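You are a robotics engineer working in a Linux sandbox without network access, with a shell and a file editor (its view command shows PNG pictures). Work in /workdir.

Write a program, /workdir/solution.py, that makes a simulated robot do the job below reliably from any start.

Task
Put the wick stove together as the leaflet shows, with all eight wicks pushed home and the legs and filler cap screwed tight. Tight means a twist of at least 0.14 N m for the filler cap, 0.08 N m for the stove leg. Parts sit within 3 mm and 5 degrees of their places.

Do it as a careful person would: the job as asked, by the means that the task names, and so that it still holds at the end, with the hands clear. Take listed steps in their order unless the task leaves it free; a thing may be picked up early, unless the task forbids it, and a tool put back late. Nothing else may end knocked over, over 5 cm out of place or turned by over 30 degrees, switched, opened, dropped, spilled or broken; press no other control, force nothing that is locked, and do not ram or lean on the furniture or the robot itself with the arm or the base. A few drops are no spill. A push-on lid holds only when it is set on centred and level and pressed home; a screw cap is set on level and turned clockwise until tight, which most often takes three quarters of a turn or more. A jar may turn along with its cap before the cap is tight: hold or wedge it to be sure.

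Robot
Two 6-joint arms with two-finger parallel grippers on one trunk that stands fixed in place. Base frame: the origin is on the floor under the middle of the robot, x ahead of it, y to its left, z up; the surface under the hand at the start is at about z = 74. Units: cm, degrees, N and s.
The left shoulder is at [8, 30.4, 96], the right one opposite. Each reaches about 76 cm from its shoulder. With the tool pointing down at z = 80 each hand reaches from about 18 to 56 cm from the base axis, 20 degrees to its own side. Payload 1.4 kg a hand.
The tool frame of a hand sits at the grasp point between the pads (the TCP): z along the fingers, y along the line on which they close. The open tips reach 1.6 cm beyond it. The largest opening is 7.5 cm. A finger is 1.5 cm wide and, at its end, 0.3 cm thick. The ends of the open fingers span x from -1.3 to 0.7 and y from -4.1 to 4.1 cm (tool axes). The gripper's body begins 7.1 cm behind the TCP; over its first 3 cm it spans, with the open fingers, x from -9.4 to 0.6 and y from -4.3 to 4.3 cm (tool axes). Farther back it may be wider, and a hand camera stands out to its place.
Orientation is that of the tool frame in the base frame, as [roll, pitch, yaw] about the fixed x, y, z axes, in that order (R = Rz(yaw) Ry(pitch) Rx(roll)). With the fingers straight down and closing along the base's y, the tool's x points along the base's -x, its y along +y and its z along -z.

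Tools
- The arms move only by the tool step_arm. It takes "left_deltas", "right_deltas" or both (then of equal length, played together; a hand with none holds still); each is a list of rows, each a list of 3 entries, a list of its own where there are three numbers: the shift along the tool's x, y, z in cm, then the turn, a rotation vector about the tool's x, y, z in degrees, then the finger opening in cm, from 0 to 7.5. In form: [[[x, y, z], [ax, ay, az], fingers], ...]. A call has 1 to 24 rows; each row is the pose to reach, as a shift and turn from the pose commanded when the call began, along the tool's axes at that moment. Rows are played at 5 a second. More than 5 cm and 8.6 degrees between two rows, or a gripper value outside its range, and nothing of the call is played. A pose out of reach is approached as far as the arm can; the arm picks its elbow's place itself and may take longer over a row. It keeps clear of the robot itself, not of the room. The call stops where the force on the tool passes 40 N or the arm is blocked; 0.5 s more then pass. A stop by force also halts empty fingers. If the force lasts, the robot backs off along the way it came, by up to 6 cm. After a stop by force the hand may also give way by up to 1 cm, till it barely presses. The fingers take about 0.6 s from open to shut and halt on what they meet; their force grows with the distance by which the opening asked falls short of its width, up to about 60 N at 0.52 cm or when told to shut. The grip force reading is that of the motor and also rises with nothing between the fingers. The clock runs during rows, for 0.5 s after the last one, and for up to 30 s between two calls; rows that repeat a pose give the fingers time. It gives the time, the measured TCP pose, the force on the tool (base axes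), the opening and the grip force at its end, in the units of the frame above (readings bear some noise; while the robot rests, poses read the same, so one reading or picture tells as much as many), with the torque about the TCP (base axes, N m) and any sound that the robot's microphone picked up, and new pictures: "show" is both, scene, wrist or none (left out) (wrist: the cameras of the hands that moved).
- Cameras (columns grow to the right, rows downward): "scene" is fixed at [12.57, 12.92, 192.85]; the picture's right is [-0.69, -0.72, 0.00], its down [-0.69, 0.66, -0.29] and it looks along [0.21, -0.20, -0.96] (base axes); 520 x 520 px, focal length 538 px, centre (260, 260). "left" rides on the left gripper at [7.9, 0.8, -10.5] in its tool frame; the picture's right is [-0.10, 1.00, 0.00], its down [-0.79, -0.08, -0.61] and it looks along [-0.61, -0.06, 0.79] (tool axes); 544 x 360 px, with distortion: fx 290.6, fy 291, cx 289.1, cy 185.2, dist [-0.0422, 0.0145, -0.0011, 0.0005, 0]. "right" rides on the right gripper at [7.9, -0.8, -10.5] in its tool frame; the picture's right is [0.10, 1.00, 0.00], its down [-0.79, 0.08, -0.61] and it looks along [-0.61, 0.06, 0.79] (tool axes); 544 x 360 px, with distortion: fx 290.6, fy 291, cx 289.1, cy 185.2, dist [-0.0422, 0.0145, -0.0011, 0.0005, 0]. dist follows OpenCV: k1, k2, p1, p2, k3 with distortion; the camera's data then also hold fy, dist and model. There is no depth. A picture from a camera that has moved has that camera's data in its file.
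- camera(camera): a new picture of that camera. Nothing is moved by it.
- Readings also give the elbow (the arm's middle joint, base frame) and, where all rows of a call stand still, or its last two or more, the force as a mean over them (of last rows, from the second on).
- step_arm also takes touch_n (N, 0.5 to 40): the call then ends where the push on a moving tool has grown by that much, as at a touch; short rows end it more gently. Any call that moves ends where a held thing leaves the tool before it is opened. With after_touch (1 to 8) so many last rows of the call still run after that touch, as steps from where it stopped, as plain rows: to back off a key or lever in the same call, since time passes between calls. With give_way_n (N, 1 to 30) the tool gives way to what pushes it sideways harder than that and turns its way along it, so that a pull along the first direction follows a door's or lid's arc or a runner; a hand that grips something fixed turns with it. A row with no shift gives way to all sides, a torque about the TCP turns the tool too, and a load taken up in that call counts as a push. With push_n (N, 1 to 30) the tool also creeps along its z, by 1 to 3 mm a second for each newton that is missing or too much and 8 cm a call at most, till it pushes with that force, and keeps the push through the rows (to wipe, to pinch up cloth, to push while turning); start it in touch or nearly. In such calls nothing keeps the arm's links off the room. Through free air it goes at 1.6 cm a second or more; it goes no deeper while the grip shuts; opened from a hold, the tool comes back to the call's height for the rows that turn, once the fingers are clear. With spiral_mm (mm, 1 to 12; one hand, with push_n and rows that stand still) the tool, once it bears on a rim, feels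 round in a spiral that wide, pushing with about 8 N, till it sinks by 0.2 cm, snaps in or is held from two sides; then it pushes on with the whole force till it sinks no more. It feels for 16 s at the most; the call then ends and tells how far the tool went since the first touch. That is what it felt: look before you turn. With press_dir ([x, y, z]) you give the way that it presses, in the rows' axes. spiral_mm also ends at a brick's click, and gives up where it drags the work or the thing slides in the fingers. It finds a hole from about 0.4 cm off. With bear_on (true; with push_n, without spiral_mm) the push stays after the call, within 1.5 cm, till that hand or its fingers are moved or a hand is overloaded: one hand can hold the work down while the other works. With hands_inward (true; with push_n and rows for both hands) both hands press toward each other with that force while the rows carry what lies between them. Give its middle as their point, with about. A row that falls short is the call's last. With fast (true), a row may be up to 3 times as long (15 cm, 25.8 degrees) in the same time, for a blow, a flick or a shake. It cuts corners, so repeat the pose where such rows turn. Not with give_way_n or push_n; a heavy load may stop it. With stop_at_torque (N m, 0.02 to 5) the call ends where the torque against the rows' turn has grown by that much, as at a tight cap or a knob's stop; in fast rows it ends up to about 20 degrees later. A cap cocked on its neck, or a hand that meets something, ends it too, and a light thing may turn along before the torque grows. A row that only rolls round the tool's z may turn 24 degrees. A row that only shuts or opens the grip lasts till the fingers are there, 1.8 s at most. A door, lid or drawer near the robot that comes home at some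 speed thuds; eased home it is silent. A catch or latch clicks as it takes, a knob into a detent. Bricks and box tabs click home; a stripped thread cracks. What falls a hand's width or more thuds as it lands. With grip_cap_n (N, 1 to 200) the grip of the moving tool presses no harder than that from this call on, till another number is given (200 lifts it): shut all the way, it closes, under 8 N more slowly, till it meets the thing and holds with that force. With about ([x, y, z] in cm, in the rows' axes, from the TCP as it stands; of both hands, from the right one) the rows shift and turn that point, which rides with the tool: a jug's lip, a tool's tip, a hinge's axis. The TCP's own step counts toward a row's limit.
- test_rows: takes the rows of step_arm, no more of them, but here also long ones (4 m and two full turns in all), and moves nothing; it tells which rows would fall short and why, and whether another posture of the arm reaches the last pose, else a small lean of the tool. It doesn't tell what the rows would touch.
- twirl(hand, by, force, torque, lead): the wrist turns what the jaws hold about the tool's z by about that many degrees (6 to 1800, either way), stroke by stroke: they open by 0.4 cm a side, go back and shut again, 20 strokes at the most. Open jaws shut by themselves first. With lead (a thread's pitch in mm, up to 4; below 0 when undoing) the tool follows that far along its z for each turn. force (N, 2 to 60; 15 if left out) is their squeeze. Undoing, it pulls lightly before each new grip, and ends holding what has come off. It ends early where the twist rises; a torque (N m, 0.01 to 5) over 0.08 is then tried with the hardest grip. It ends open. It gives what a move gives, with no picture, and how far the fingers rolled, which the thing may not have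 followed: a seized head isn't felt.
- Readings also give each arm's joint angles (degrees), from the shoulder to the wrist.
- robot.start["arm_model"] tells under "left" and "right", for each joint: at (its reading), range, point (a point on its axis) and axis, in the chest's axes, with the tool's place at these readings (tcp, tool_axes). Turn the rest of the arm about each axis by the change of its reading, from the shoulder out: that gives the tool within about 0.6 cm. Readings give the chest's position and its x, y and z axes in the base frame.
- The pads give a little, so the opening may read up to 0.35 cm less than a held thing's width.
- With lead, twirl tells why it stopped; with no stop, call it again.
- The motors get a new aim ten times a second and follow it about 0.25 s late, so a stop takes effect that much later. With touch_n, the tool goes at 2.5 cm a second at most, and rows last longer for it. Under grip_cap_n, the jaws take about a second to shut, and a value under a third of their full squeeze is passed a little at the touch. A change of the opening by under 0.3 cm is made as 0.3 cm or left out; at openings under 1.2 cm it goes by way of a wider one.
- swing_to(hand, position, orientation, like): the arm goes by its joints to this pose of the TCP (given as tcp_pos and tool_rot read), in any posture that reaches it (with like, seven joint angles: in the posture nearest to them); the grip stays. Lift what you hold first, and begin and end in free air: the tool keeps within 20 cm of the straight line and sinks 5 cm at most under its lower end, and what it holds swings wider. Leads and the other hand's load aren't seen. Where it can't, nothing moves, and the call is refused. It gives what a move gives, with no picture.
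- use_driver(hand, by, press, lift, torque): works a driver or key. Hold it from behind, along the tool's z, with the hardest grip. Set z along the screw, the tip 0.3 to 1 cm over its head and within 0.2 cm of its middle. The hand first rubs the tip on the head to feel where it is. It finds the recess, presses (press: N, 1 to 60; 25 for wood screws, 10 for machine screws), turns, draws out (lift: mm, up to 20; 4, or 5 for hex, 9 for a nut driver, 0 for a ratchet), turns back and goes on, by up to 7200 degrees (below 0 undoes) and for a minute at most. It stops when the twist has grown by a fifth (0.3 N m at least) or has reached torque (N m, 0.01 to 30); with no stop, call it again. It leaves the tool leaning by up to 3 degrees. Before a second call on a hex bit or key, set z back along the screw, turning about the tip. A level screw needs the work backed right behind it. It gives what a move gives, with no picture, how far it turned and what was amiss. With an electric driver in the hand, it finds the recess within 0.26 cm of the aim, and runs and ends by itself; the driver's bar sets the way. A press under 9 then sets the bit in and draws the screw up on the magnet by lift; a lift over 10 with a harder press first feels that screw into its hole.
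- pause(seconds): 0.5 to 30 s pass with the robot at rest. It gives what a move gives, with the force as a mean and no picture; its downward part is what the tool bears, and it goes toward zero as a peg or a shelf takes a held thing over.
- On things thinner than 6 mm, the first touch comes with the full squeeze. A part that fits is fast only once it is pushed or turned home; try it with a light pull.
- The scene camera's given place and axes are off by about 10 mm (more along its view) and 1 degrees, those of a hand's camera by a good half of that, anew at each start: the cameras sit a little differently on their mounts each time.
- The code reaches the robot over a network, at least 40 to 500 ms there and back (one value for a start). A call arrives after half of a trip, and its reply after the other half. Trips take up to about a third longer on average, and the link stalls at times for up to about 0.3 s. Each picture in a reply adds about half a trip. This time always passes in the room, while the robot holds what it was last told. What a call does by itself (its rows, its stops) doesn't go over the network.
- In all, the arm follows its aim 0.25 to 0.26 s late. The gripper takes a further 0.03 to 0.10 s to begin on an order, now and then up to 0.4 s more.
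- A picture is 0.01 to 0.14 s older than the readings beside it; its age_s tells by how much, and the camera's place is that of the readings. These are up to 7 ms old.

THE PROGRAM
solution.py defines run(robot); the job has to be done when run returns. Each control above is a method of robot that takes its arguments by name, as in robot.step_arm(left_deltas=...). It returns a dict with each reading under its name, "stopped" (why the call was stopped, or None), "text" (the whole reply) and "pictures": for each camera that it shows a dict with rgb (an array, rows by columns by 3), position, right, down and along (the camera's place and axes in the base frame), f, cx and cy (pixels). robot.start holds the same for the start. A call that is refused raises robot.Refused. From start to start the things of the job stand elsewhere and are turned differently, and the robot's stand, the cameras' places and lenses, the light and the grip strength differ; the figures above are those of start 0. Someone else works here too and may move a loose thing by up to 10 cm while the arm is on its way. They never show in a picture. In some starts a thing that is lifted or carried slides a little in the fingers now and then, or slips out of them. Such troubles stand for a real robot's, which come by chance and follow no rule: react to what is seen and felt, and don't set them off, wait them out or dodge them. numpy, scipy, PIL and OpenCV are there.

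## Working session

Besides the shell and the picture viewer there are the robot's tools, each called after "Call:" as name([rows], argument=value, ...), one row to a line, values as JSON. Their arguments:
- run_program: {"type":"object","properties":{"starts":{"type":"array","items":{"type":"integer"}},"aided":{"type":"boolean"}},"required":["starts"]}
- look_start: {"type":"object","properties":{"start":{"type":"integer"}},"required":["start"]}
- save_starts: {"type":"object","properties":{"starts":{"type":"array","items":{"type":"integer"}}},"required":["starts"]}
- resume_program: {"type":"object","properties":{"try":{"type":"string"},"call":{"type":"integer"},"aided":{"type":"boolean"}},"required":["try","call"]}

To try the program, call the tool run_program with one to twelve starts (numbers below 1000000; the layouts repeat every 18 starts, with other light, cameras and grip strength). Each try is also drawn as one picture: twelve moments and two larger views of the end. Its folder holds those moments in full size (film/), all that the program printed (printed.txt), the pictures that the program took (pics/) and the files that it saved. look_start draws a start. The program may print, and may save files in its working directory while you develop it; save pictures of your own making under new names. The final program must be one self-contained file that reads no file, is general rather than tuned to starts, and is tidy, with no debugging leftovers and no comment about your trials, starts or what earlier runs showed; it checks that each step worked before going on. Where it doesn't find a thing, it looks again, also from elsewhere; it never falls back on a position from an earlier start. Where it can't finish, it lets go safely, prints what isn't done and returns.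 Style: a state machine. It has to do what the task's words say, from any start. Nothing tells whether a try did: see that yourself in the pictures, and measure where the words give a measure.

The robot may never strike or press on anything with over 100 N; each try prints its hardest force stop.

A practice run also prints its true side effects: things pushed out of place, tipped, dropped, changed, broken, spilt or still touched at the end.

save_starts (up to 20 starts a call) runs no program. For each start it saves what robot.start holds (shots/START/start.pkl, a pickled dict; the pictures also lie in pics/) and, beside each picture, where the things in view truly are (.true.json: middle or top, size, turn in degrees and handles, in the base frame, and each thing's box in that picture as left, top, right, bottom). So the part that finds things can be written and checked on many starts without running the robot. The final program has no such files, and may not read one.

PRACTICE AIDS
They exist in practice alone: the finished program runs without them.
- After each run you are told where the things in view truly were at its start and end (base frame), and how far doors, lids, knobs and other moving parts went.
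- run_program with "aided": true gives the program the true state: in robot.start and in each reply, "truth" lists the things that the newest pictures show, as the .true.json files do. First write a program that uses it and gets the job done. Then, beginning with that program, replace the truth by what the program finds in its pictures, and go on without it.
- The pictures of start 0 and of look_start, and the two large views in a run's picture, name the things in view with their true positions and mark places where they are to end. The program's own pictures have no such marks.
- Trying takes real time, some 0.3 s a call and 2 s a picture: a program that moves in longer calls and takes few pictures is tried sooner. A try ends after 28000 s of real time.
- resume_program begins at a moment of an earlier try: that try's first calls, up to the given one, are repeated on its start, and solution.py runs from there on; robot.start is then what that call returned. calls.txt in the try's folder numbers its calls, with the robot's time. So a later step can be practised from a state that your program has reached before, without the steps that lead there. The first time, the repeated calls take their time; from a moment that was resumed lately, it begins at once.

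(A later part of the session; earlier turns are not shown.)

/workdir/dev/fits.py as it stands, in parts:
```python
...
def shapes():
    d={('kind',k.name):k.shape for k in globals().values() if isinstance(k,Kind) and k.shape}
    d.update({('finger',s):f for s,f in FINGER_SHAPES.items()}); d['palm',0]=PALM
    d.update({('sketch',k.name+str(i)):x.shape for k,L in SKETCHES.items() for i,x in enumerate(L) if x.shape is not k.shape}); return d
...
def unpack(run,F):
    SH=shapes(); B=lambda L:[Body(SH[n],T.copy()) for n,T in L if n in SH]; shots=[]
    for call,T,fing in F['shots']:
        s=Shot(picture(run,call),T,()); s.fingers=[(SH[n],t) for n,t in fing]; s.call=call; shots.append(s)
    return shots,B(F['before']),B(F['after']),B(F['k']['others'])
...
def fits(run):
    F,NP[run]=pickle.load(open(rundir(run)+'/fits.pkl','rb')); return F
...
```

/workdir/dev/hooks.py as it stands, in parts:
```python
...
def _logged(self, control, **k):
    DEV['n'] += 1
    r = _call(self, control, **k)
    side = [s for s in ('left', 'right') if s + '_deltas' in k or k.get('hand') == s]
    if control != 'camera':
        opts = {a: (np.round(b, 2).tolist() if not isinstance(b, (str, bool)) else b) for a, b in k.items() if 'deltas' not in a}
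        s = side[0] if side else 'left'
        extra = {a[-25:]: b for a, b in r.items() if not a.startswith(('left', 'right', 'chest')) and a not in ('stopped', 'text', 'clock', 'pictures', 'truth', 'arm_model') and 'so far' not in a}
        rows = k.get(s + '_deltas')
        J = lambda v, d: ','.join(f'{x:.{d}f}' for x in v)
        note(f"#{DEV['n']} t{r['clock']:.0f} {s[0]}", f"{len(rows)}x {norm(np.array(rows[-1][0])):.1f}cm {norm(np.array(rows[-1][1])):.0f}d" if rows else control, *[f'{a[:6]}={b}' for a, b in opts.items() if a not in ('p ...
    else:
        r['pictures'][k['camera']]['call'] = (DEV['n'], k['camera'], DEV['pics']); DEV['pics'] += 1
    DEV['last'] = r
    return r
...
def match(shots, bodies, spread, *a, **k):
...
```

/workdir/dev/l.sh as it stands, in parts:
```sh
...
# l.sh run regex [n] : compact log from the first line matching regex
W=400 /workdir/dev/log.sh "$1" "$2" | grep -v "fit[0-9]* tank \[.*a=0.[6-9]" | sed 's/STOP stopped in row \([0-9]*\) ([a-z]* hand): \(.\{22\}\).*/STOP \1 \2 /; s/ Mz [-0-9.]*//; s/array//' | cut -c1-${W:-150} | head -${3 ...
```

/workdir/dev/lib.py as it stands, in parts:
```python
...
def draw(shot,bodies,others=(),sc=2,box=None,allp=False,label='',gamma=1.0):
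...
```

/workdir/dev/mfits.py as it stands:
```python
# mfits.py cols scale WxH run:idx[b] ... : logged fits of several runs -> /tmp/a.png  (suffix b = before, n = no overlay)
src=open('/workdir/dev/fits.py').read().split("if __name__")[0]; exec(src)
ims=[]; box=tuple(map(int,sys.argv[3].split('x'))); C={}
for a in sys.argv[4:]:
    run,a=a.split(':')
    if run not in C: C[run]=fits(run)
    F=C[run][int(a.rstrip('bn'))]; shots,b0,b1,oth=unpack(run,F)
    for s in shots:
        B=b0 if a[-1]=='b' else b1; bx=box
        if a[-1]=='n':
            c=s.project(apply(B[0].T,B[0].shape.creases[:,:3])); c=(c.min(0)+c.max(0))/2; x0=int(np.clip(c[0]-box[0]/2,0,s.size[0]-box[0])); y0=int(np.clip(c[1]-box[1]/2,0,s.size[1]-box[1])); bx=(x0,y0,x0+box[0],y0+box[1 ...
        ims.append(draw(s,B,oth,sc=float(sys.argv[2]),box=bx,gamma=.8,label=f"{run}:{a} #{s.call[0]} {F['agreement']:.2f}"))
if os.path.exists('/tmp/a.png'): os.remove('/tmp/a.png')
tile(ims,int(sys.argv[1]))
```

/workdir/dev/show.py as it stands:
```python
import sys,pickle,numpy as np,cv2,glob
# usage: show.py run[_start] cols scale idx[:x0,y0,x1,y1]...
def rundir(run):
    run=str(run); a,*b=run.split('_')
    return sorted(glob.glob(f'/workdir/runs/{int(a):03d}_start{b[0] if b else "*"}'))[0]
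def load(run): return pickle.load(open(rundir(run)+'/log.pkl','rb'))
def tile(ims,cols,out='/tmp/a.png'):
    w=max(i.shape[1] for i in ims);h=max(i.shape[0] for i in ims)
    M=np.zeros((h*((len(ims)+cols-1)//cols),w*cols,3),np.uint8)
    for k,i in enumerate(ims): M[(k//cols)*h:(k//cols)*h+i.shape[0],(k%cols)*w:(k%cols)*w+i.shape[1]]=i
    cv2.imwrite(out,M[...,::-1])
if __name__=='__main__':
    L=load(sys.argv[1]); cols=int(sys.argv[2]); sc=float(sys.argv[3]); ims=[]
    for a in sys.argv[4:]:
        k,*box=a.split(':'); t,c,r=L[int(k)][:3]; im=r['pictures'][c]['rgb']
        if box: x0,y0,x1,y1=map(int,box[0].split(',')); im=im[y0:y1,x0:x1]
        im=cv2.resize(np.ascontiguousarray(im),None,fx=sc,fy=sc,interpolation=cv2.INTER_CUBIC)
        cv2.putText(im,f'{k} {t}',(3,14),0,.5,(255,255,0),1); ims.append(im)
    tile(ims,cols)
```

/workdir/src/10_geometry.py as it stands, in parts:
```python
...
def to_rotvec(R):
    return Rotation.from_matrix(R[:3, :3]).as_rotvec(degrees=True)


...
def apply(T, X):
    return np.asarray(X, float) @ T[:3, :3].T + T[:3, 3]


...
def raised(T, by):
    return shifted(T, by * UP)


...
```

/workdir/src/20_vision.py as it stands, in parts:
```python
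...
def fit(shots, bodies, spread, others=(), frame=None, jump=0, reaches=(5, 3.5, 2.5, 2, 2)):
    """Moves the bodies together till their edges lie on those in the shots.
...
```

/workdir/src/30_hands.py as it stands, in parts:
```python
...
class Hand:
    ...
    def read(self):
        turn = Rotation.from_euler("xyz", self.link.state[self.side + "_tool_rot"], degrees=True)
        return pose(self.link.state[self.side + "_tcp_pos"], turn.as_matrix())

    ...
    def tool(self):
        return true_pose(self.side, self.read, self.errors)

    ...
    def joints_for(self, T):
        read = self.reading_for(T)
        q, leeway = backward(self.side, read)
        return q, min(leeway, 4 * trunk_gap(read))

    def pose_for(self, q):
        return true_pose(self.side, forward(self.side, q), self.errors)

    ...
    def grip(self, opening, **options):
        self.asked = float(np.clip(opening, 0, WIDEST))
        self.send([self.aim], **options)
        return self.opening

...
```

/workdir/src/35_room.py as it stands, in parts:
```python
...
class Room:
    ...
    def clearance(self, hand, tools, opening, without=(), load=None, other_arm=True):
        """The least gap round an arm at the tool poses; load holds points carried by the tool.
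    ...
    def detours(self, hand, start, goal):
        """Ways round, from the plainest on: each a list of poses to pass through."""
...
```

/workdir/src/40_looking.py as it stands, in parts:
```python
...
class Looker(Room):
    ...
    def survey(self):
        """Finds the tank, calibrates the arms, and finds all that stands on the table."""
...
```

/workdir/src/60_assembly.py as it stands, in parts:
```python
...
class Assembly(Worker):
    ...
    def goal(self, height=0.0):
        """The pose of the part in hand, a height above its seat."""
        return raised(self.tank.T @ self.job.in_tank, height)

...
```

View /tmp/a.png

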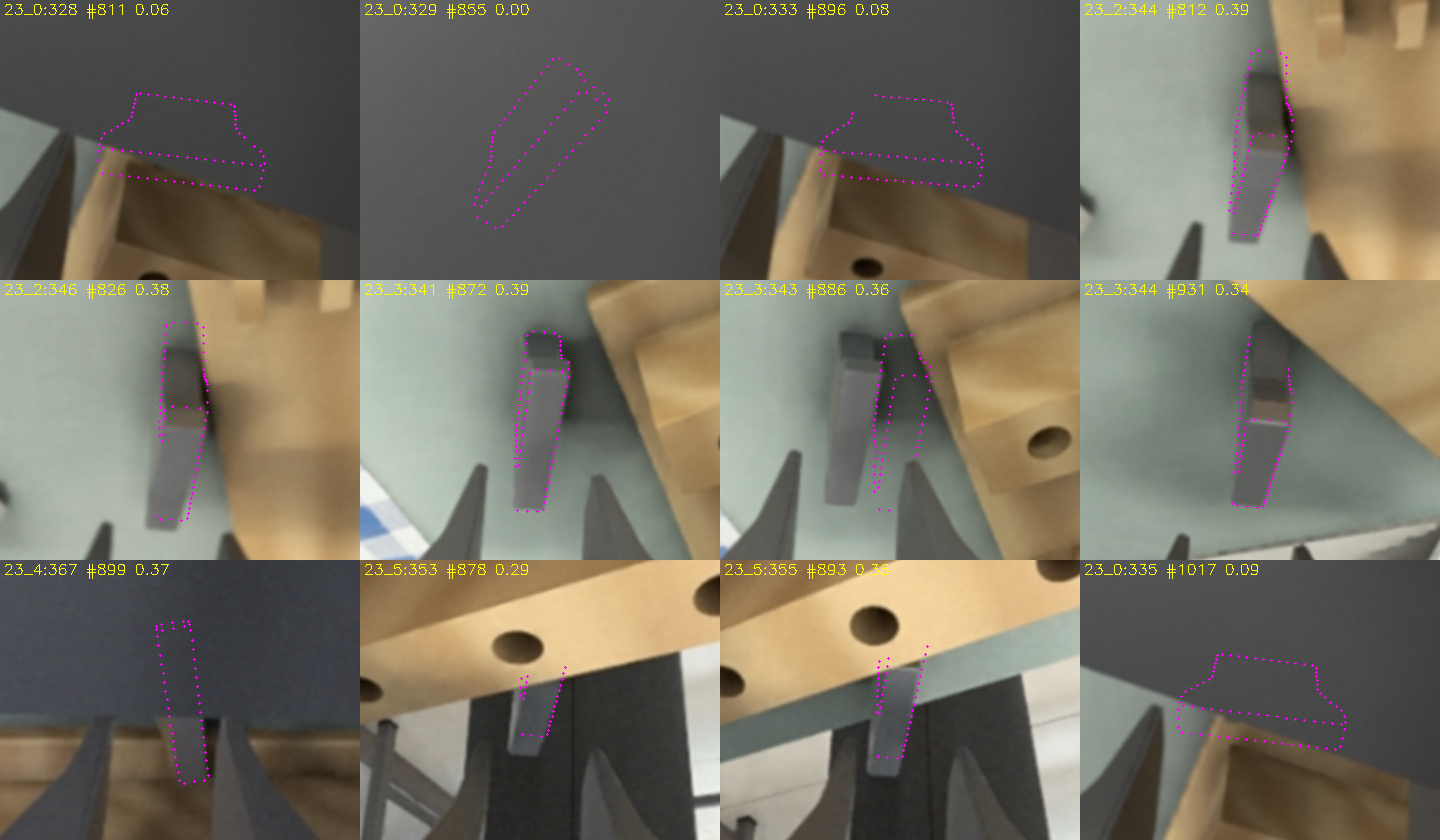

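```bash
cd /workdir && f(){ grep -v "fit[0-9]* tank" runs/023_start$1/log.txt | grep -m1 -B$3 -A$4 "$2" | sed 's/STOP stopped in row \([0-9]*\) ([a-z]* hand): \(.\{32\}\).*/STOP \1 \2 /; s/array//' | cut -c1-150; echo; }; f 0 "slipped" 5 3; f 3 "slipped" 7 3; f 6 "lost the leg" 26 6; grep -h "STOP" runs/023_start[01]/log.txt | grep -v "torque grew" | cut -c1-200
```

```text
#412 t781 r 12x 29.3cm 30d > 34.19,-24.33,79.98 F 1,1,2 Mz -0.03 o 2.89  
   fit183 flame spreader [413] a=0.86 n=94 d=0.18,0.13,0.01 r=-0.0,-0.0,0.0
#414 t784 r 4x 2.6cm 0d > 34.26,-24.19,77.31 F -3,-1,2 Mz 0.02 o 2.89  
#415 t785 r 1x 0.0cm 0d > 34.30,-24.16,77.31 F 2,-1,0 Mz -0.01 o 1.24  
#416 t787 r 3x 2.9cm 0d > 34.34,-24.07,80.19 F 1,0,-0 Mz -0.02 o 0.0 STOP 3 the held thing left the tool; th 
!! TROUBLE the flame spreader slipped out of the fingers
-- recover flame spreader (([ -5.85, -26.67, -12.95]), 0)
#417 t788 r 1x 0.0cm 0d > 34.33,-24.07,80.19 F 2,1,-1 Mz -0.04 o 0.0  
#418 t790 r 1x 0.0cm 0d > 34.33,-24.09,80.18 F 1,-0,0 Mz 0.01 o 2.9  

#521 t787 r 6x 0.4cm 1d > 55.85,-33.35,90.84 F -1,2,1 Mz -0.01 o 1.51  
   fit247 casing [522] a=0.92 n=102 d=-0.19,0.08,-0.18 r=1.0,0.4,0.0
#523 t788 r 5x 3.2cm 1d > 55.92,-33.63,87.83 F 0,1,1 Mz -0.03 o 1.51  
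#524 t790 r 1x 0.0cm 0d > 55.93,-33.63,87.79 F -4,0,1 Mz -0.03 o 0.18  
#525 t791 r 4x 3.1cm 0d > 55.55,-33.55,90.30 F -1,1,-4 Mz 0.01 o 0.18  
-- carry casing 
#526 t793 r 22x 45.2cm 58d > 55.93,-33.51,102.78 F 2,-0,0 Mz -0.03 o 0.0 STOP 5 the held thing left the tool; th 
!! TROUBLE the casing slipped out of the fingers
-- recover casing (([  6.04, -30.7 ,  -4.6 ]), 0)
#527 t794 r 1x 0.0cm 0d > 55.93,-33.51,102.78 F 1,0,0 Mz 0.0 o 0.0  
#528 t795 r 1x 0.0cm 0d > 55.93,-33.49,102.77 F 0,-0,0 Mz 0.01 o 1.51  

#579 t1124 l 2x 1.4cm 0d > 53.81,10.06,94.03 F -3,1,-2 Mz 0.02 o 1.47  
   PECK
   fit299 leg [580, 581] a=0.75 n=134 d=0.01,0.14,0.01 r=0.6,-0.1,0.0
   OFF [0.07 0.21 2.17]
#582 t1127 l 2x 0.5cm 2d > 53.85,10.58,93.64 F 4,-2,-0 Mz 0.01 o 1.47  
#583 t1130 l 6x 0.0cm 0d > 53.94,10.58,93.76 F -1,-1,-1 Mz 0.01 o 1.47  
   fit302 leg [584, 585] a=0.68 n=118 d=-1.55,0.06,0.20 r=-0.8,4.4,-0.0
   OFF [1.5  0.15 4.24]
#586 t1133 l 2x 0.7cm 5d > 54.51,10.28,93.62 F 0,1,0 Mz -0.05 o 1.47  
   fit305 leg [587, 588] a=0.68 n=134 d=0.01,-0.09,0.19 r=-1.8,-3.2,-0.0
   OFF [0.15 0.18 3.84]
#589 t1137 l 2x 0.8cm 4d > 55.19,9.85,93.58 F 4,-2,-1 Mz 0.0 o 1.47  
#590 t1139 l 6x 0.0cm 0d > 55.11,9.79,93.39 F 3,-1,-1 Mz -0.07 o 1.47  
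   fit308 leg [591, 592] a=0.67 n=138 d=0.02,-0.02,0.02 r=-0.2,-0.3,0.0
   OFF [ 0.06 -0.04  0.24]
#593 t1143 l 6x 0.1cm 0d > 55.16,9.80,93.43 F -2,1,-2 Mz 0.0 o 1.47  
#594 t1146 l 9x 1.2cm 0d > 55.15,9.78,92.29 F 1,1,1 Mz -0.04 o 1.47  
   fit311 leg [595, 596] a=0.68 n=120 d=-0.19,-0.09,0.00 r=-0.4,0.9,-0.0
   OFF [0.2  0.07 0.92]
#597 t1149 l 2x 0.4cm 1d touch_=16 > 55.13,9.86,91.86 F 5,-2,2 Mz -0.02 o 1.47  
-- fasten leg 
#598 t1152 l 8x 0.8cm 55d stop_a=0.3 > 54.76,9.35,91.81 F -7,1,-2 Mz 0.06 o 1.47  
#599 t1154 l 1x 0.0cm 0d > 54.73,9.35,91.82 F -0,-1,-1 Mz -0.02 o 2.79  
#600 t1156 l 6x 1.3cm 115d fast=True > 54.15,9.93,92.68 F 4,-1,-0 Mz -0.07 o 2.79  
#601 t1158 l 1x 0.0cm 0d > 54.14,9.96,92.61 F -1,0,-0 Mz 0.02 o 0.0  
#602 t1160 l 8x 0.5cm 115d fast=True stop_a=0.15 > 54.52,10.35,92.55 F -13,2,-3 Mz 0.07 o 0.0  
!! TROUBLE the fingers lost the leg
-- recover leg 
#603 t1162 l 1x 0.2cm 1d > 54.63,10.34,92.70 F -12,2,-3 Mz 0.06 o 0.0  
#604 t1163 l 1x 0.0cm 0d > 54.62,10.30,92.65 F 2,-2,1 Mz 0.02 o 2.79  
#605 t1165 l 3x 4.0cm 0d > 54.59,10.44,96.70 F 2,-2,-1 Mz 0.08 o 2.79  
-- regrip leg 
#607 t1168 l 9x 0.6cm 55d > 54.10,9.98,96.75 F 5,-2,1 Mz -0.04 o 2.79  

#210 t414 r 6x 1.0cm 0d > 45.14,-0.12,86.88 F -3,-2,0 Mz -0.01 o 0.7 STOP stopped in row 3 (right hand): the force on the tool passed its limit at 40 N (the readings are from after the stop); the comm
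#416 t787 r 3x 2.9cm 0d > 34.34,-24.07,80.19 F 1,0,-0 Mz -0.02 o 0.0 STOP stopped in row 3 (right hand): the held thing left the tool; the commanded pose is now the measured one {'ped in row 3 (right 
#287 t511 r 6x 1.1cm 0d > 48.83,6.65,88.04 F 2,2,3 Mz 0.0 o 0.7 STOP stopped in row 3 (right hand): the force on the tool passed its limit at 40 N (the readings are from after the stop); the commanded
```

```bash
cd /workdir && grep "fit[0-9]* leg" runs/023_start6/log.txt | head -16 | cut -c1-90; python3 dev/mfits.py 6 1.3 190x290 23_6:284n 23_6:299 23_6:302 23_6:305 23_6:311 23_6:311n
```

```text
   fit263 leg [532] a=0.74 n=117 d=-0.06,0.24,-0.03 r=0.5,0.0,0.0
   fit266 leg [541, 542] a=0.73 n=168 d=-0.03,0.04,-0.12 r=0.9,1.5,-0.0
   fit269 leg [546, 547] a=0.72 n=145 d=-0.19,0.04,-0.00 r=0.2,0.8,-0.0
   fit272 leg [550, 551] a=0.73 n=155 d=-0.28,-0.27,0.04 r=-1.3,0.8,-0.0
   fit275 leg [553, 554] a=0.70 n=146 d=0.08,0.29,-0.03 r=1.3,0.0,-0.0
   fit278 leg [556, 557] a=0.68 n=145 d=0.14,-0.06,0.00 r=-0.3,-0.7,0.0
   fit281 leg [560, 561] a=0.74 n=137 d=-0.28,-0.15,-0.00 r=-0.6,1.3,-0.0
   fit284 leg [563, 564] a=0.75 n=156 d=-0.07,0.31,-0.01 r=1.4,0.6,-0.0
   fit287 leg [566, 567] a=0.74 n=142 d=-0.37,-0.24,0.01 r=-1.0,1.5,-0.0
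   fit290 leg [569, 570] a=0.77 n=156 d=0.25,-0.14,0.03 r=-0.8,-1.4,0.0
   fit293 leg [573, 574] a=0.76 n=141 d=-0.08,0.11,0.01 r=0.4,0.2,-0.0
   fit296 leg [577, 578] a=0.75 n=157 d=0.02,0.33,0.01 r=1.5,0.0,0.0
   fit299 leg [580, 581] a=0.75 n=134 d=0.01,0.14,0.01 r=0.6,-0.1,0.0
   fit302 leg [584, 585] a=0.68 n=118 d=-1.55,0.06,0.20 r=-0.8,4.4,-0.0
   fit305 leg [587, 588] a=0.68 n=134 d=0.01,-0.09,0.19 r=-1.8,-3.2,-0.0
   fit308 leg [591, 592] a=0.67 n=138 d=0.02,-0.02,0.02 r=-0.2,-0.3,0.0
```

View /tmp/a.png

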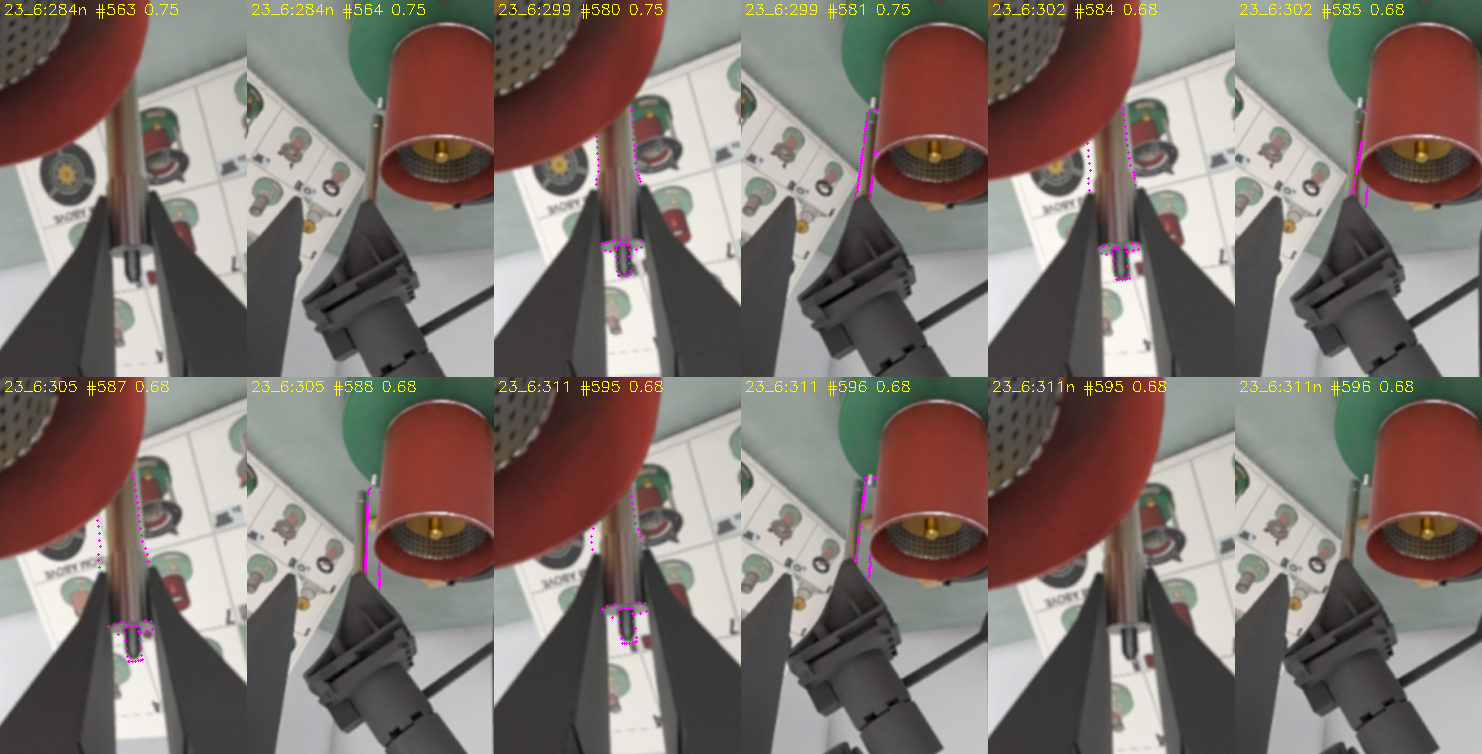

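```bash
cd /workdir && sed -n '/checkpoint 991/,$p' runs/023_start3/log.txt | grep -v "fit[0-9]* t" | head -48 | sed 's/ Mz [-0-9.]*//; s/array//' | cut -c1-110
```

```text
== checkpoint 991 18 done real 2628s cpu 347s
-- fetch pan rest 
   PLAN pan rest [ 67.08 -30.9   73.58] 16s right 40 0.85 27.3 [40.96 -0.86 92.75]
#992 t1584 r 16x 48.6cm 21d > 67.88,-29.84,80.63 F -2,0,2 o 2.59  
#993 t1586 r 6x 0.0cm 0d > 67.85,-29.80,80.41 F 4,0,0 o 2.59  
   fit364 pan rest [994] a=0.74 n=43 d=-0.51,0.40,0.11 r=0.1,-0.1,1.3
#995 t1587 r 2x 0.6cm 1d > 67.20,-29.54,80.35 F 0,-1,-2 o 2.59  
#996 t1589 r 6x 0.0cm 0d > 67.19,-29.42,80.31 F 6,-0,-1 o 2.59  
   fit365 pan rest [997] a=0.73 n=44 d=-0.14,0.02,0.09 r=0.2,0.0,-0.1
#998 t1590 r 4x 2.0cm 0d > 67.07,-29.46,78.62 F -1,0,1 o 2.59  
#999 t1592 r 6x 0.0cm 0d > 67.04,-29.42,78.38 F 6,-1,-2 o 2.59  
#1000 t1594 r 6x 0.3cm 0d > 67.11,-29.36,78.66 F 5,0,-2 o 2.59  
#1001 t1596 r 6x 0.2cm 0d > 67.03,-29.19,78.67 F -4,-0,-0 o 2.59  
#1002 t1597 r 1x 0.0cm 0d > 67.10,-29.12,78.78 F -4,0,1 o 0.79  
#1003 t1598 r 4x 3.2cm 0d > 66.99,-29.00,81.52 F 0,0,-2 o 0.79  
-- stop_over pan rest 
#1004 t1604 r 23x 42.8cm 80d > 40.96,-0.24,99.24 F 7,3,2 o 0.79  
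#1005 t1606 r 6x 0.0cm 0d > 41.05,-0.18,99.45 F 2,0,0 o 0.79  
   fit366 pan rest [1006] a=0.48 n=25 d=-0.31,0.01,0.14 r=2.4,2.6,-0.3
#1007 t1607 r 3x 1.6cm 3d > 40.87,0.04,97.83 F 5,2,0 o 0.79  
#1008 t1608 r 4x 1.1cm 0d > 40.84,0.35,97.22 F 5,1,8 o 0.79  
#1009 t1609 r 1x 0.5cm 1d > 40.78,0.41,97.36 F 5,1,3 o 0.79  
#1010 t1610 r 1x 0.0cm 0d > 40.81,0.40,97.37 F 1,-0,1 o 2.59  
#1011 t1612 r 3x 3.5cm 0d > 40.70,0.25,100.77 F -5,-2,-1 o 2.59  
-- fetch pan rest 
   PLAN pan rest [40.96 -0.86 92.75] 0s right 40 4.4 7.6 
#1012 t1616 r 15x 1.7cm 91d > 40.07,0.60,99.33 F -3,-2,-3 o 5.98  
   fit367 pan rest [1013] a=0.98 n=43 d=-0.19,0.57,0.02 r=0.0,-0.3,0.3
#1014 t1617 r 4x 2.3cm 0d > 39.87,1.14,97.06 F 2,3,1 o 5.98  
#1015 t1619 r 6x 0.0cm 0d > 39.86,1.16,97.02 F 2,2,1 o 5.98  
#1016 t1621 r 6x 0.2cm 0d > 40.01,1.28,97.01 F -1,-1,-0 o 5.98  
#1017 t1622 r 1x 0.0cm 0d > 40.05,1.24,97.01 F -1,-1,0 o 4.28  
#1018 t1624 r 4x 4.0cm 0d > 40.04,1.27,100.93 F -1,-1,-2 o 4.28  
-- carry pan rest 
#1019 t1628 l 17x 51.3cm 79d > 21.77,52.25,102.52 F 2,3,4 o 5.98  
#1020 t1630 r 7x 12.7cm 18d > 52.03,-2.68,99.65 F 4,2,1 o 4.28  
#1021 t1634 l 16x 47.1cm 84d > 37.89,7.89,104.50 F -1,0,-1 o 7.49  
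-- insert pan rest 
   PECK
   fit370 pan rest [1022, 1023] a=0.79 n=81 d=-0.01,0.02,0.17 r=-1.5,3.6,1.0
   OFF [0.06 1.35 4.05]
#1024 t1636 r 3x 1.5cm 4d > 51.77,-2.83,98.02 F 4,2,1 o 4.28  
#1025 t1638 r 6x 0.0cm 0d > 51.75,-2.80,98.29 F 7,3,2 o 4.28  
   fit373 pan rest [1026, 1027] a=0.80 n=83 d=-0.02,0.00,-0.06 r=-1.4,3.6,0.5
   OFF [ 0.17 -0.09  4.3 ]
#1028 t1640 r 2x 0.2cm 4d > 51.50,-2.88,98.24 F 1,-0,0 o 4.28  
#1029 t1641 r 6x 0.0cm 0d > 51.54,-2.83,98.33 F -1,-0,1 o 4.28  
   fit376 pan rest [1030, 1031] a=0.75 n=77 d=-0.06,-0.01,0.00 r=0.5,0.2,1.2
```

```bash
cd /workdir && sed -n '/checkpoint 991/,$p' runs/023_start3/log.txt | grep -v "fit[0-9]* t" | sed -n '49,72p' | sed 's/ Mz [-0-9.]*//; s/array//' | cut -c1-90; python3 dev/mfits.py 5 1.6 180x150 23_3:365 23_3:366 23_3:367 23_3:370 23_3:373 23_3:382 23_3:382n 23_5:347 23_5:351
```

```text
   OFF [ 0.17 -0.    1.79]
#1032 t1643 r 2x 0.1cm 2d > 51.61,-2.89,98.34 F -4,-3,-1 o 4.28  
   fit379 pan rest [1033, 1034] a=0.78 n=75 d=-0.01,0.00,-0.03 r=-0.8,1.3,-0.3
   OFF [ 0.16 -0.02  1.8 ]
#1035 t1645 r 2x 0.1cm 2d > 51.47,-2.86,98.16 F -2,-2,-2 o 4.28  
#1036 t1647 r 6x 0.0cm 0d > 51.48,-2.89,98.26 F -1,-1,-2 o 4.28  
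#1037 t1648 r 6x 0.0cm 0d > 51.42,-2.93,98.19 F 0,0,-0 o 4.28  
#1038 t1651 r 10x 1.2cm 0d > 51.52,-2.86,97.50 F -3,-1,4 o 4.28  
   fit382 pan rest [1039, 1040] a=0.75 n=51 d=-0.17,-0.10,0.00 r=-1.7,2.5,0.2
   OFF [0.3  0.42 2.98]
#1041 t1653 r 2x 1.4cm 0d > 51.53,-2.84,98.54 F -4,-2,-4 o 4.28  
   PECK
   fit385 pan rest [1042, 1043] a=1.00 n=47 d=0.22,0.12,-0.00 r=2.2,-3.3,0.9
   OFF [0.34 0.2  1.36]
#1044 t1654 r 2x 0.4cm 2d > 51.81,-2.99,98.38 F -4,-2,-2 o 4.28  
   fit388 pan rest [1045, 1046] a=0.74 n=81 d=0.25,0.11,-0.08 r=-0.1,-1.0,0.6
   OFF [0.22 0.12 1.26]
#1047 t1656 r 2x 0.3cm 1d > 52.05,-3.10,98.29 F -4,-2,-2 o 4.28  
   fit391 pan rest [1048, 1049] a=0.77 n=80 d=-0.23,-0.12,0.07 r=-0.1,1.1,0.2
   OFF [ 0.05 -0.01  1.58]
#1050 t1658 r 2x 0.1cm 2d > 51.92,-3.12,98.10 F 4,2,-0 o 4.28  
#1051 t1660 r 6x 0.0cm 0d > 51.82,-3.08,98.16 F 6,3,0 o 4.28  
#1052 t1662 r 6x 0.2cm 0d > 51.99,-3.05,98.34 F -1,-0,-1 o 4.28  
   fit394 pan rest [1053, 1054] a=1.00 n=46 d=0.00,0.00,0.03 r=0.8,-2.0,-0.2
```

View /tmp/a.png

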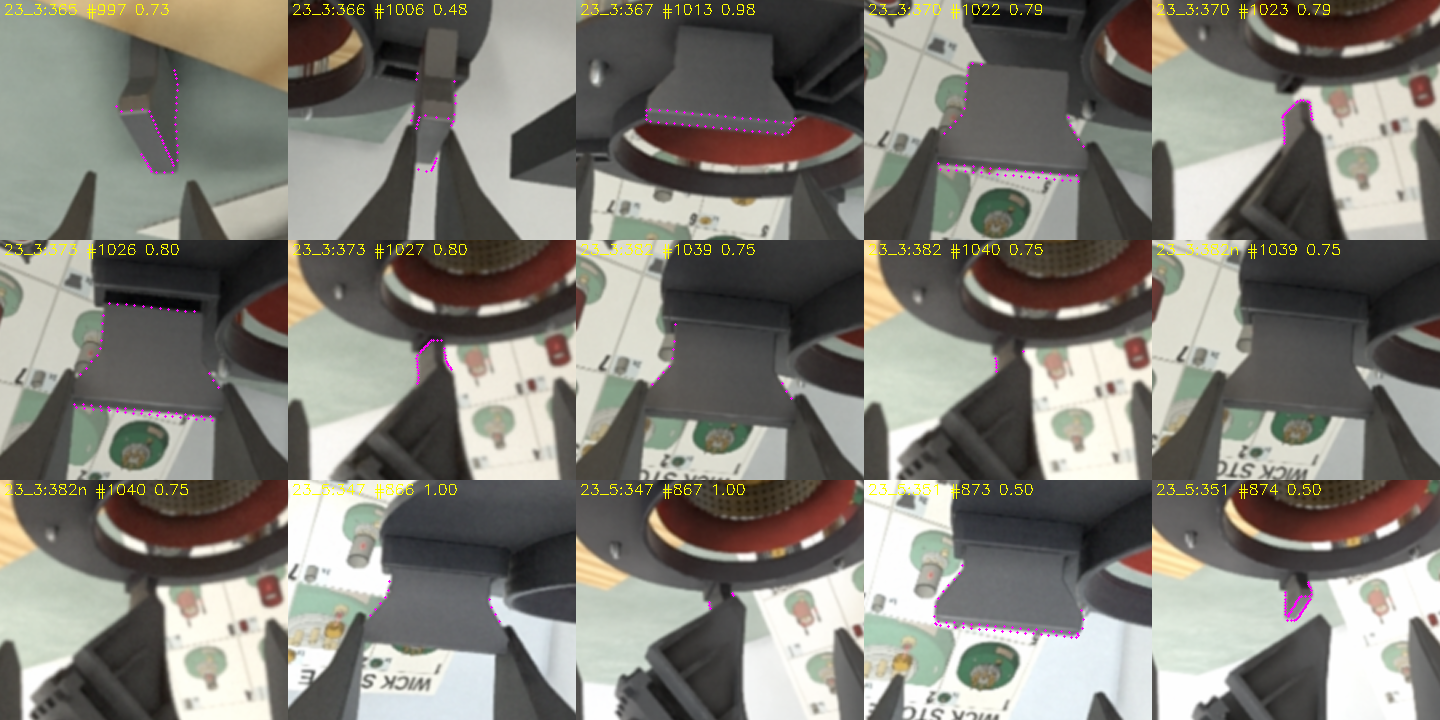

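```bash
cd /workdir && cat > dev/refit.py <<'EOF'
# helpers: logged(runs, kind, when) -> list of (run, idx); refit(run, idx, **changes)
exec(open('/workdir/dev/fits.py').read().split("if __name__")[0])
import re
_F={}
def F_of(run):
    if run not in _F: _F[run]=fits(run)
    return _F[run]
def logged(nums,kind):
    """(run, idx, state, n-th fit of the kind in that state)"""
    out=[]
    for num in nums:
        for d in sorted(glob.glob(f'/workdir/runs/{num:03d}_start*')):
            run=f"{num}_{d.split('start')[-1]}"; state='';n=0
            for l in open(d+'/log.txt'):
                if l.startswith('-- '): state=l.split()[1]; n=0
                m=re.match(r'\s+fit(\d+) '+kind+r' \[',l)
                if m: out.append((run,int(m[1]),state,n)); n+=1
    return out
def refit(run,idx,spread=None,**k):
    F=F_of(run)[idx]; shots,b0,b1,oth=unpack(run,F); T0=b0[0].T
    out=match(shots,b0,F['spread'] if spread is None else spread,*F['a'],**{**F['k'],'others':oth,**k})
    return out,shots,b0,oth,T0
def brief(out,T0,z=0):
    c=apply(T0,(0,0,z)); R=T0[:3,:3].T
    return f"a{out.agreement:.2f} n{out.points:<3d} d{','.join('%5.2f'%x for x in R@(apply(out.motion,c)-c))} r{','.join('%4.1f'%x for x in R@to_rotvec(out.motion))}"
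def save(ims,cols):
    if os.path.exists('/tmp/a.png'): os.remove('/tmp/a.png')
    tile(ims,cols)
EOF
cat > /tmp/t1.py <<'EOF'
exec(open('/workdir/dev/refit.py').read())
ims=[]
for run,i,st,n in logged([23],'pan rest'):
    if st=='insert' and n==0 and not (run=='23_3' and i>371):
        out,shots,b,oth,T0=refit(run,i); print(run,i,brief(out,T0))
        ims+=[draw(s,b,oth,sc=1.5,box=(120,110),gamma=.7,label=f'{run}:{i}') for s in shots]
save(ims,8)
EOF
python3 /tmp/t1.py
```

```text
23_0 314 a0.75 n75  d-0.29, 0.02, 0.24 r 0.6, 0.3, 0.5
23_1 367 a0.82 n84  d 0.04,-0.25, 0.16 r 2.7,-0.0,-0.4
23_1 388 a0.78 n82  d-0.18,-0.03, 0.18 r-1.5, 1.1,-0.2
23_1 412 a0.73 n52  d-0.01, 0.01, 0.09 r 1.5, 0.7, 0.6
23_2 326 a0.82 n77  d 0.38,-0.05,-0.26 r-1.5, 0.4, 0.8
23_2 354 a0.71 n51  d 0.73,-0.06,-0.03 r-1.0, 1.3,-1.2
23_2 375 a0.91 n57  d 0.03, 0.09, 0.15 r-0.3,-0.3,-0.1
23_3 352 a0.83 n81  d 0.04,-0.16, 0.14 r 2.8, 0.2,-0.2
23_3 370 a0.79 n81  d-0.02,-0.00, 0.17 r-3.9, 0.4, 1.0
23_4 339 a0.93 n71  d 0.03,-0.12, 0.36 r 2.4, 1.3, 1.1
23_4 353 a0.75 n85  d-0.05,-0.22, 0.26 r-4.1, 0.7, 1.4
23_4 376 a0.72 n50  d-0.14,-0.03, 0.24 r-1.9,-0.5,-1.5
23_5 310 a0.90 n77  d 0.03,-0.15, 0.12 r 2.4,-0.1,-0.1
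23_5 329 a1.00 n54  d-0.04,-0.36, 0.17 r-2.3, 0.8, 1.2
23_5 341 a1.00 n55  d-0.01, 0.08,-0.03 r-0.3,-0.0,-0.0
23_7 331 a0.85 n86  d 0.05,-0.20, 0.08 r 3.1,-0.3,-1.1
23_7 349 a0.79 n82  d 0.12, 0.00, 0.11 r 0.2,-1.0, 0.4
23_7 373 a0.64 n44  d 0.26, 0.05,-0.07 r 0.4, 2.1, 1.3
```

View /tmp/a.png

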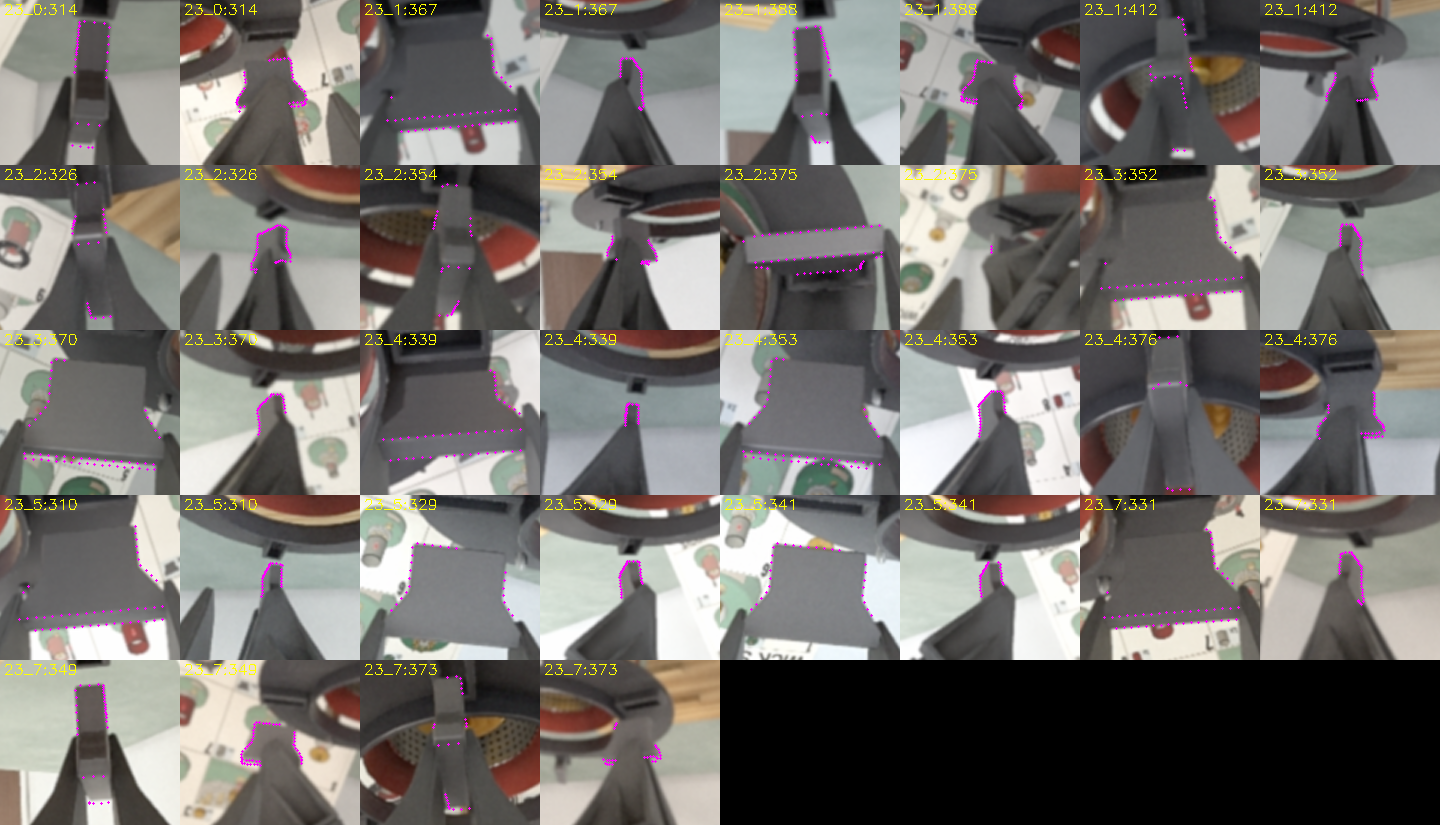

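```bash
cd /workdir && cat > dev/cp.py <<'EOF'
# world(run, n): the Assembly at a checkpoint, with a fake link whose readings follow the aims
exec(open('/workdir/dev/refit.py').read())
class FL:
    def __init__(s): s.state={}
def put(hand,T,opening=None):
    st=hand.link.state; st[hand.side+'_tcp_pos']=T[:3,3].tolist(); st[hand.side+'_tool_rot']=Rotation.from_matrix(T[:3,:3]).as_euler('xyz',degrees=True).tolist(); hand.aim=T
    st[hand.side+'_opening']=(hand.held_width if hand.load else hand.asked) if opening is None else opening; st[hand.side+'_force']=[0,0,0]
def world(run,n):
    link=FL(); SH=shapes()
    class U(pickle.Unpickler):
        def persistent_load(self,p):
            if p[0]=='kind': return [k for k in globals().values() if isinstance(k,Kind) and k.name==p[1]][0]
            if p[0]=='shape': return SH[p[1]]
            return link if p[0]=='link' else globals()[p[1]]
    if n<0: n=sorted(int(f[:-4]) for f in os.listdir(rundir(run)+'/cp'))[-n-1]
    w=U(open(f'{rundir(run)}/cp/{n}.pkl','rb')).load()
    for h in w.hands: put(h,h.aim)
    return w
EOF
ls runs/023_start1/cp runs/023_start7/cp | tr '\n' ' '; cat > /tmp/t2.py <<'EOF'
exec(open('/workdir/dev/cp.py').read())
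for run in ('23_1','23_7'):
    n=sorted(int(f[:-4]) for f in os.listdir(rundir(run)+'/cp'))[-2]
    w=world(run,n); j=w.job; h=j.hand; goal=raised(j.goal@j.grip.T,2.5); load=apply(h.hold,h.load.kind.hull)
    print(run,n,h.side,'from',h.tool[:3,3],h.joints_for(h.tool),'to',goal[:3,3],h.joints_for(goal),[w.clearance(h,[T],h.opening,load=load) for T in (h.tool,goal)])
    for k,vias in enumerate(itertools.islice(w.detours(h,h.tool,goal),12)):
        stops=[h.joints_for(T) for T in [h.tool,*vias,goal]]
        path=[h.pose_for(q) for (a,_),(b,_) in zip(stops,stops[1:]) for q in np.linspace(a,b,20)]
        c=[w.clearance(h,[T],h.opening,load=load) for T in path]
        print([T[:3,3].round(0).tolist() for T in vias],[round(l) for _,l in stops],'min',round(min(c),1),np.argmin(c),path[np.argmin(c)][:3,3])
EOF
python3 /tmp/t2.py
```

```text
runs/023_start1/cp: 122.pkl 154.pkl 186.pkl 222.pkl 259.pkl 293.pkl 326.pkl 354.pkl 386.pkl 489.pkl 520.pkl 559.pkl 56.pkl 600.pkl 676.pkl 749.pkl 819.pkl 848.pkl 896.pkl 943.pkl 952.pkl 990.pkl  runs/023_start7/cp: 119.pkl 151.pkl 182.pkl 214.pkl 247.pkl 277.pkl 306.pkl 339.pkl 369.pkl 403.pkl 405.pkl 443.pkl 497.pkl 537.pkl 56.pkl 614.pkl 682.pkl 755.pkl 781.pkl 826.pkl 873.pkl 881.pkl 924.pkl 23_1 952 right from [62.01 -3.51 80.77] (array([ 22.88,  62.92,  55.38,  18.75,  64.85, -27.82]), 15.324996309097969) to [40.41 10.81 99.08] (array([ 46.67,  32.45,  67.49,  37.7 ,  64.93, -27.22]), 26.335715516431684) [np.float64(1.0747709091231021), np.float64(1.8495940149236565)]
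[] [15, 26] min -2.6 5 [57.49  1.78 86.01]
[[62.0, -4.0, 84.0], [40.0, 11.0, 99.0]] [15, 13, 26, 26] min -2.5 24 [58.32  0.72 87.32]
[[62.0, -4.0, 88.0], [40.0, 11.0, 99.0]] [15, 9, 26, 26] min -1.3 23 [59.2  -0.33 89.8 ]
[[59.0, -5.0, 92.0], [40.0, 11.0, 99.0]] [15, 18, 26, 26] min -0.8 25 [55.02  0.33 93.84]
[[59.0, -5.0, 96.0], [40.0, 11.0, 99.0]] [15, 10, 26, 26] min -0.4 27 [53.13  2.19 97.17]
[[57.0, -6.0, 100.0], [40.0, 11.0, 100.0]] [15, 14, 25, 26] min 0.3 25 [53.04 -0.88 99.81]
[[54.0, -7.0, 104.0], [40.0, 11.0, 104.0]] [15, 16, 14, 26] min 1.0 1 [61.88 -3.61 82.08]
[[51.0, -9.0, 108.0], [38.0, 9.0, 108.0]] [15, 15, 13, 26] min 1.0 1 [61.86 -3.64 82.34]
[[48.0, -10.0, 112.0], [37.0, 6.0, 112.0]] [15, 11, 9, 26] min 1.1 0 [62.01 -3.51 80.77]
[[55.0, -7.0, 84.0], [35.0, 5.0, 99.0]] [15, 36, 58, 26] min -0.9 24 [51.47 -3.33 87.32]
[[55.0, -7.0, 88.0], [35.0, 5.0, 99.0]] [15, 36, 58, 26] min -0.4 30 [45.26  0.82 94.19]
[[55.0, -7.0, 92.0], [35.0, 5.0, 99.0]] [15, 36, 58, 26] min -0.3 24 [51.12 -3.5  93.57]
23_7 881 left from [36.56 -2.75 79.15] (array([ 46.02,  45.22,  84.68,  38.38,  81.22, -34.05]), 46.33844475013344) to [48.07 18.44 98.35] (array([-8.37, 48.28, 75.21, 81.8 , 16.58, 66.75]), 6.198285806554182) [np.float64(2.019028674677706), np.float64(2.154014528332687)]
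[] [46, 6] min -4.4 10 [38.11  6.56 86.4 ]
[[37.0, -3.0, 82.0], [31.0, 23.0, 98.0]] [46, 43, -1, 6] min -3.9 26 [32.9  10.54 83.51]
[[37.0, -3.0, 86.0], [31.0, 23.0, 98.0]] [46, 37, -1, 6] min -2.7 25 [33.94  8.74 85.68]
[[37.0, -3.0, 90.0], [31.0, 23.0, 98.0]] [46, 29, -1, 6] min -2.4 27 [32.7  11.77 89.  ]
[[37.0, -3.0, 94.0], [31.0, 23.0, 98.0]] [46, 20, -1, 6] min -1.4 28 [32.59 12.89 91.66]
[[37.0, -3.0, 98.0], [31.0, 23.0, 98.0]] [46, 9, -1, 6] min -0.9 5 [37.38 -3.63 83.97]
[[32.0, 2.0, 102.0], [31.0, 23.0, 102.0]] [46, 9, -9, 6] min -0.0 4 [36.52 -2.71 84.04]
[[24.0, 10.0, 106.0], [31.0, 23.0, 106.0]] [46, 5, -18, 6] min 0.4 3 [35.65 -1.78 84.26]
[[24.0, 10.0, 110.0], [31.0, 23.0, 110.0]] [46, -5, -27, 6] min 0.3 3 [35.95 -2.1  84.74]
[[31.0, 3.0, 82.0], [23.0, 25.0, 98.0]] [46, 34, -4, 6] min -1.0 26 [26.74 16.83 83.  ]
[[31.0, 3.0, 86.0], [23.0, 25.0, 98.0]] [46, 40, -4, 6] min -1.6 23 [29.84 11.   85.04]
[[31.0, 3.0, 90.0], [23.0, 25.0, 98.0]] [46, 38, -4, 6] min -0.6 25 [28.35 14.94 88.01]
```

```bash
cd /workdir && cat dev/surv.py | head -30; timeout 500 python3 dev/t_plan.py 10 2>&1 | tail -3; python3 - <<'EOF'
import json,glob
for s in range(18):
    seen=[]
    import pickle
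    f=glob.glob(f'/workdir/runs/01[67]_start{s}/survey.pkl')
    T=[t for p in glob.glob(f'/workdir/shots/{s}/pics/*.true.json') for t in (lambda j: j if isinstance(j,list) else j.get('things',j.get('truth')))(json.load(open(p)))]
    S=pickle.load(open(f[0],'rb'))
    for l in S['looks']: T+=l[3]
    for t in T:
        if t['name'] in('pan rest','stove tank','filler cap'):
            k=(t['name'][:3],round(t['centre'][0]),round(t['centre'][1]),round(t['yaw']),round(t.get('tilt',0)))
            if not any(k[0]==o[0] and abs(k[1]-o[1])+abs(k[2]-o[2])<3 for o in seen): seen.append(k)
    print(s,' '.join(f"{k[0][0]}({k[1]},{k[2]})"+(f"y{k[3]}" if k[0]=='pan' else '')+(f"t{k[4]}" if k[4] else '') for k in sorted(seen,reverse=True)))
EOF
```

```text
exec(open('/workdir/dev/lib.py').read())
from show import rundir
def surv(s):
    d=rundir(f'{16 if s<9 else 17}_{s}'); S=pickle.load(open(d+'/survey.pkl','rb')); NPIC=pickle.load(open(d+'/fits.pkl','rb'))[1]
    F=sorted(glob.glob(d+'/pics/*.png'),key=lambda f:int(os.path.basename(f).split('_')[0]))
    def picture(call):
        f=F[call[2]-NPIC][:-4]; p=json.load(open(f+'.json')); p['rgb']=cv2.imread(f+'.png')[...,::-1]; return p
    S['pic']=picture; seen=[]
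    for t in S['truth']+[t for l in S['looks'] for t in l[3]]:
        if not any(t['name']==u['name'] and norm(np.array(t['centre'])-u['centre'])<.5 for u in seen): seen.append(t)
    S['all']=seen
    return S
class FL:
    def __init__(s,r): s.state=dict(r)
def prepared(s):
    """calibrated shots of layout s (cached)"""
    S=surv(s); link=FL(S['start']); w=Worker(link); H={h.side:h for h in w.hands}; K={k.name:k for k in globals().values() if isinstance(k,Kind)}
    cache=f'/tmp/prep{s}.pkl'
    def shot(l):
        h=H[l[0]]; tool=true_pose(h.side,l[1],h.errors); return Shot(S['pic'](l[2]),tool@h.mount,gripper_bodies(tool,WIDEST))
    w.things=[Thing(K[n],T) for n,T in S['things'][:4]]; w.tank=w.things[0]; w.tank.fitted=True; scene=Shot(S['pic'](S['scene']),stated_camera(S['pic'](S['scene'])),())
    if os.path.exists(cache):
        C=pickle.load(open(cache,'rb')); scene.T=C['scene']
        for h in w.hands: h.errors,h.mount=C[h.side]
        for t,T in zip(w.things,C['things']): t.T=T
    else:
        sight=[]
        for h in w.hands:
            L=[l for l in S['looks'] if l[0]==h.side]; ok=h.find_mount([shot(l) for l in L[:5]]); A=[]
            for l in L:
10 [40.  8.] cap:l-10/35(22) res:l20e res:NONE[17 15]t0 res:NONE[ 19 -32]t0 46s
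0 s(42,2) p(21,-20)y-42 p(21,-39)y-71
1 s(48,9) p(62,-1)y69 p(62,-21)y19
2 s(40,9) p(63,-21)y-80t90 p(26,-12)y-65
3 s(49,4) p(36,-7)y-129t90 p(35,-43)y148
4 s(42,13) p(36,-34)y-12 p(21,-20)y14
5 s(41,19) p(60,-10)y-29 p(26,-8)y-30
6 s(46,9) p(49,-38)y67 p(32,-32)y-114
7 s(49,9) p(46,-38)y-81 p(38,-3)y5t90 p(37,-39)y-173 f(31,8)
8 s(42,21) p(33,-31)y-7 p(28,-20)y-87
9 s(48,-3) p(46,-49)y-89 p(30,-38)y96
10 s(40,8) p(24,-1)y5 p(20,-31)y71
11 s(54,8) p(61,-25)y69 p(52,-39)y-73 p(35,-13)y-102 f(45,22)t29
12 s(59,2) p(73,-40)y110 p(47,-46)y-165
13 s(45,13) p(27,-21)y89 p(26,-12)y-63t90
14 s(45,15) p(50,-33)y-13 p(42,-23)y-53
15 s(45,18) p(31,-8)y59 p(31,-27)y-141
16 s(38,11) p(40,-38)y-61 p(31,-39)y-126
17 s(50,14) p(63,-33)y-163t90 p(31,7)y-143
```

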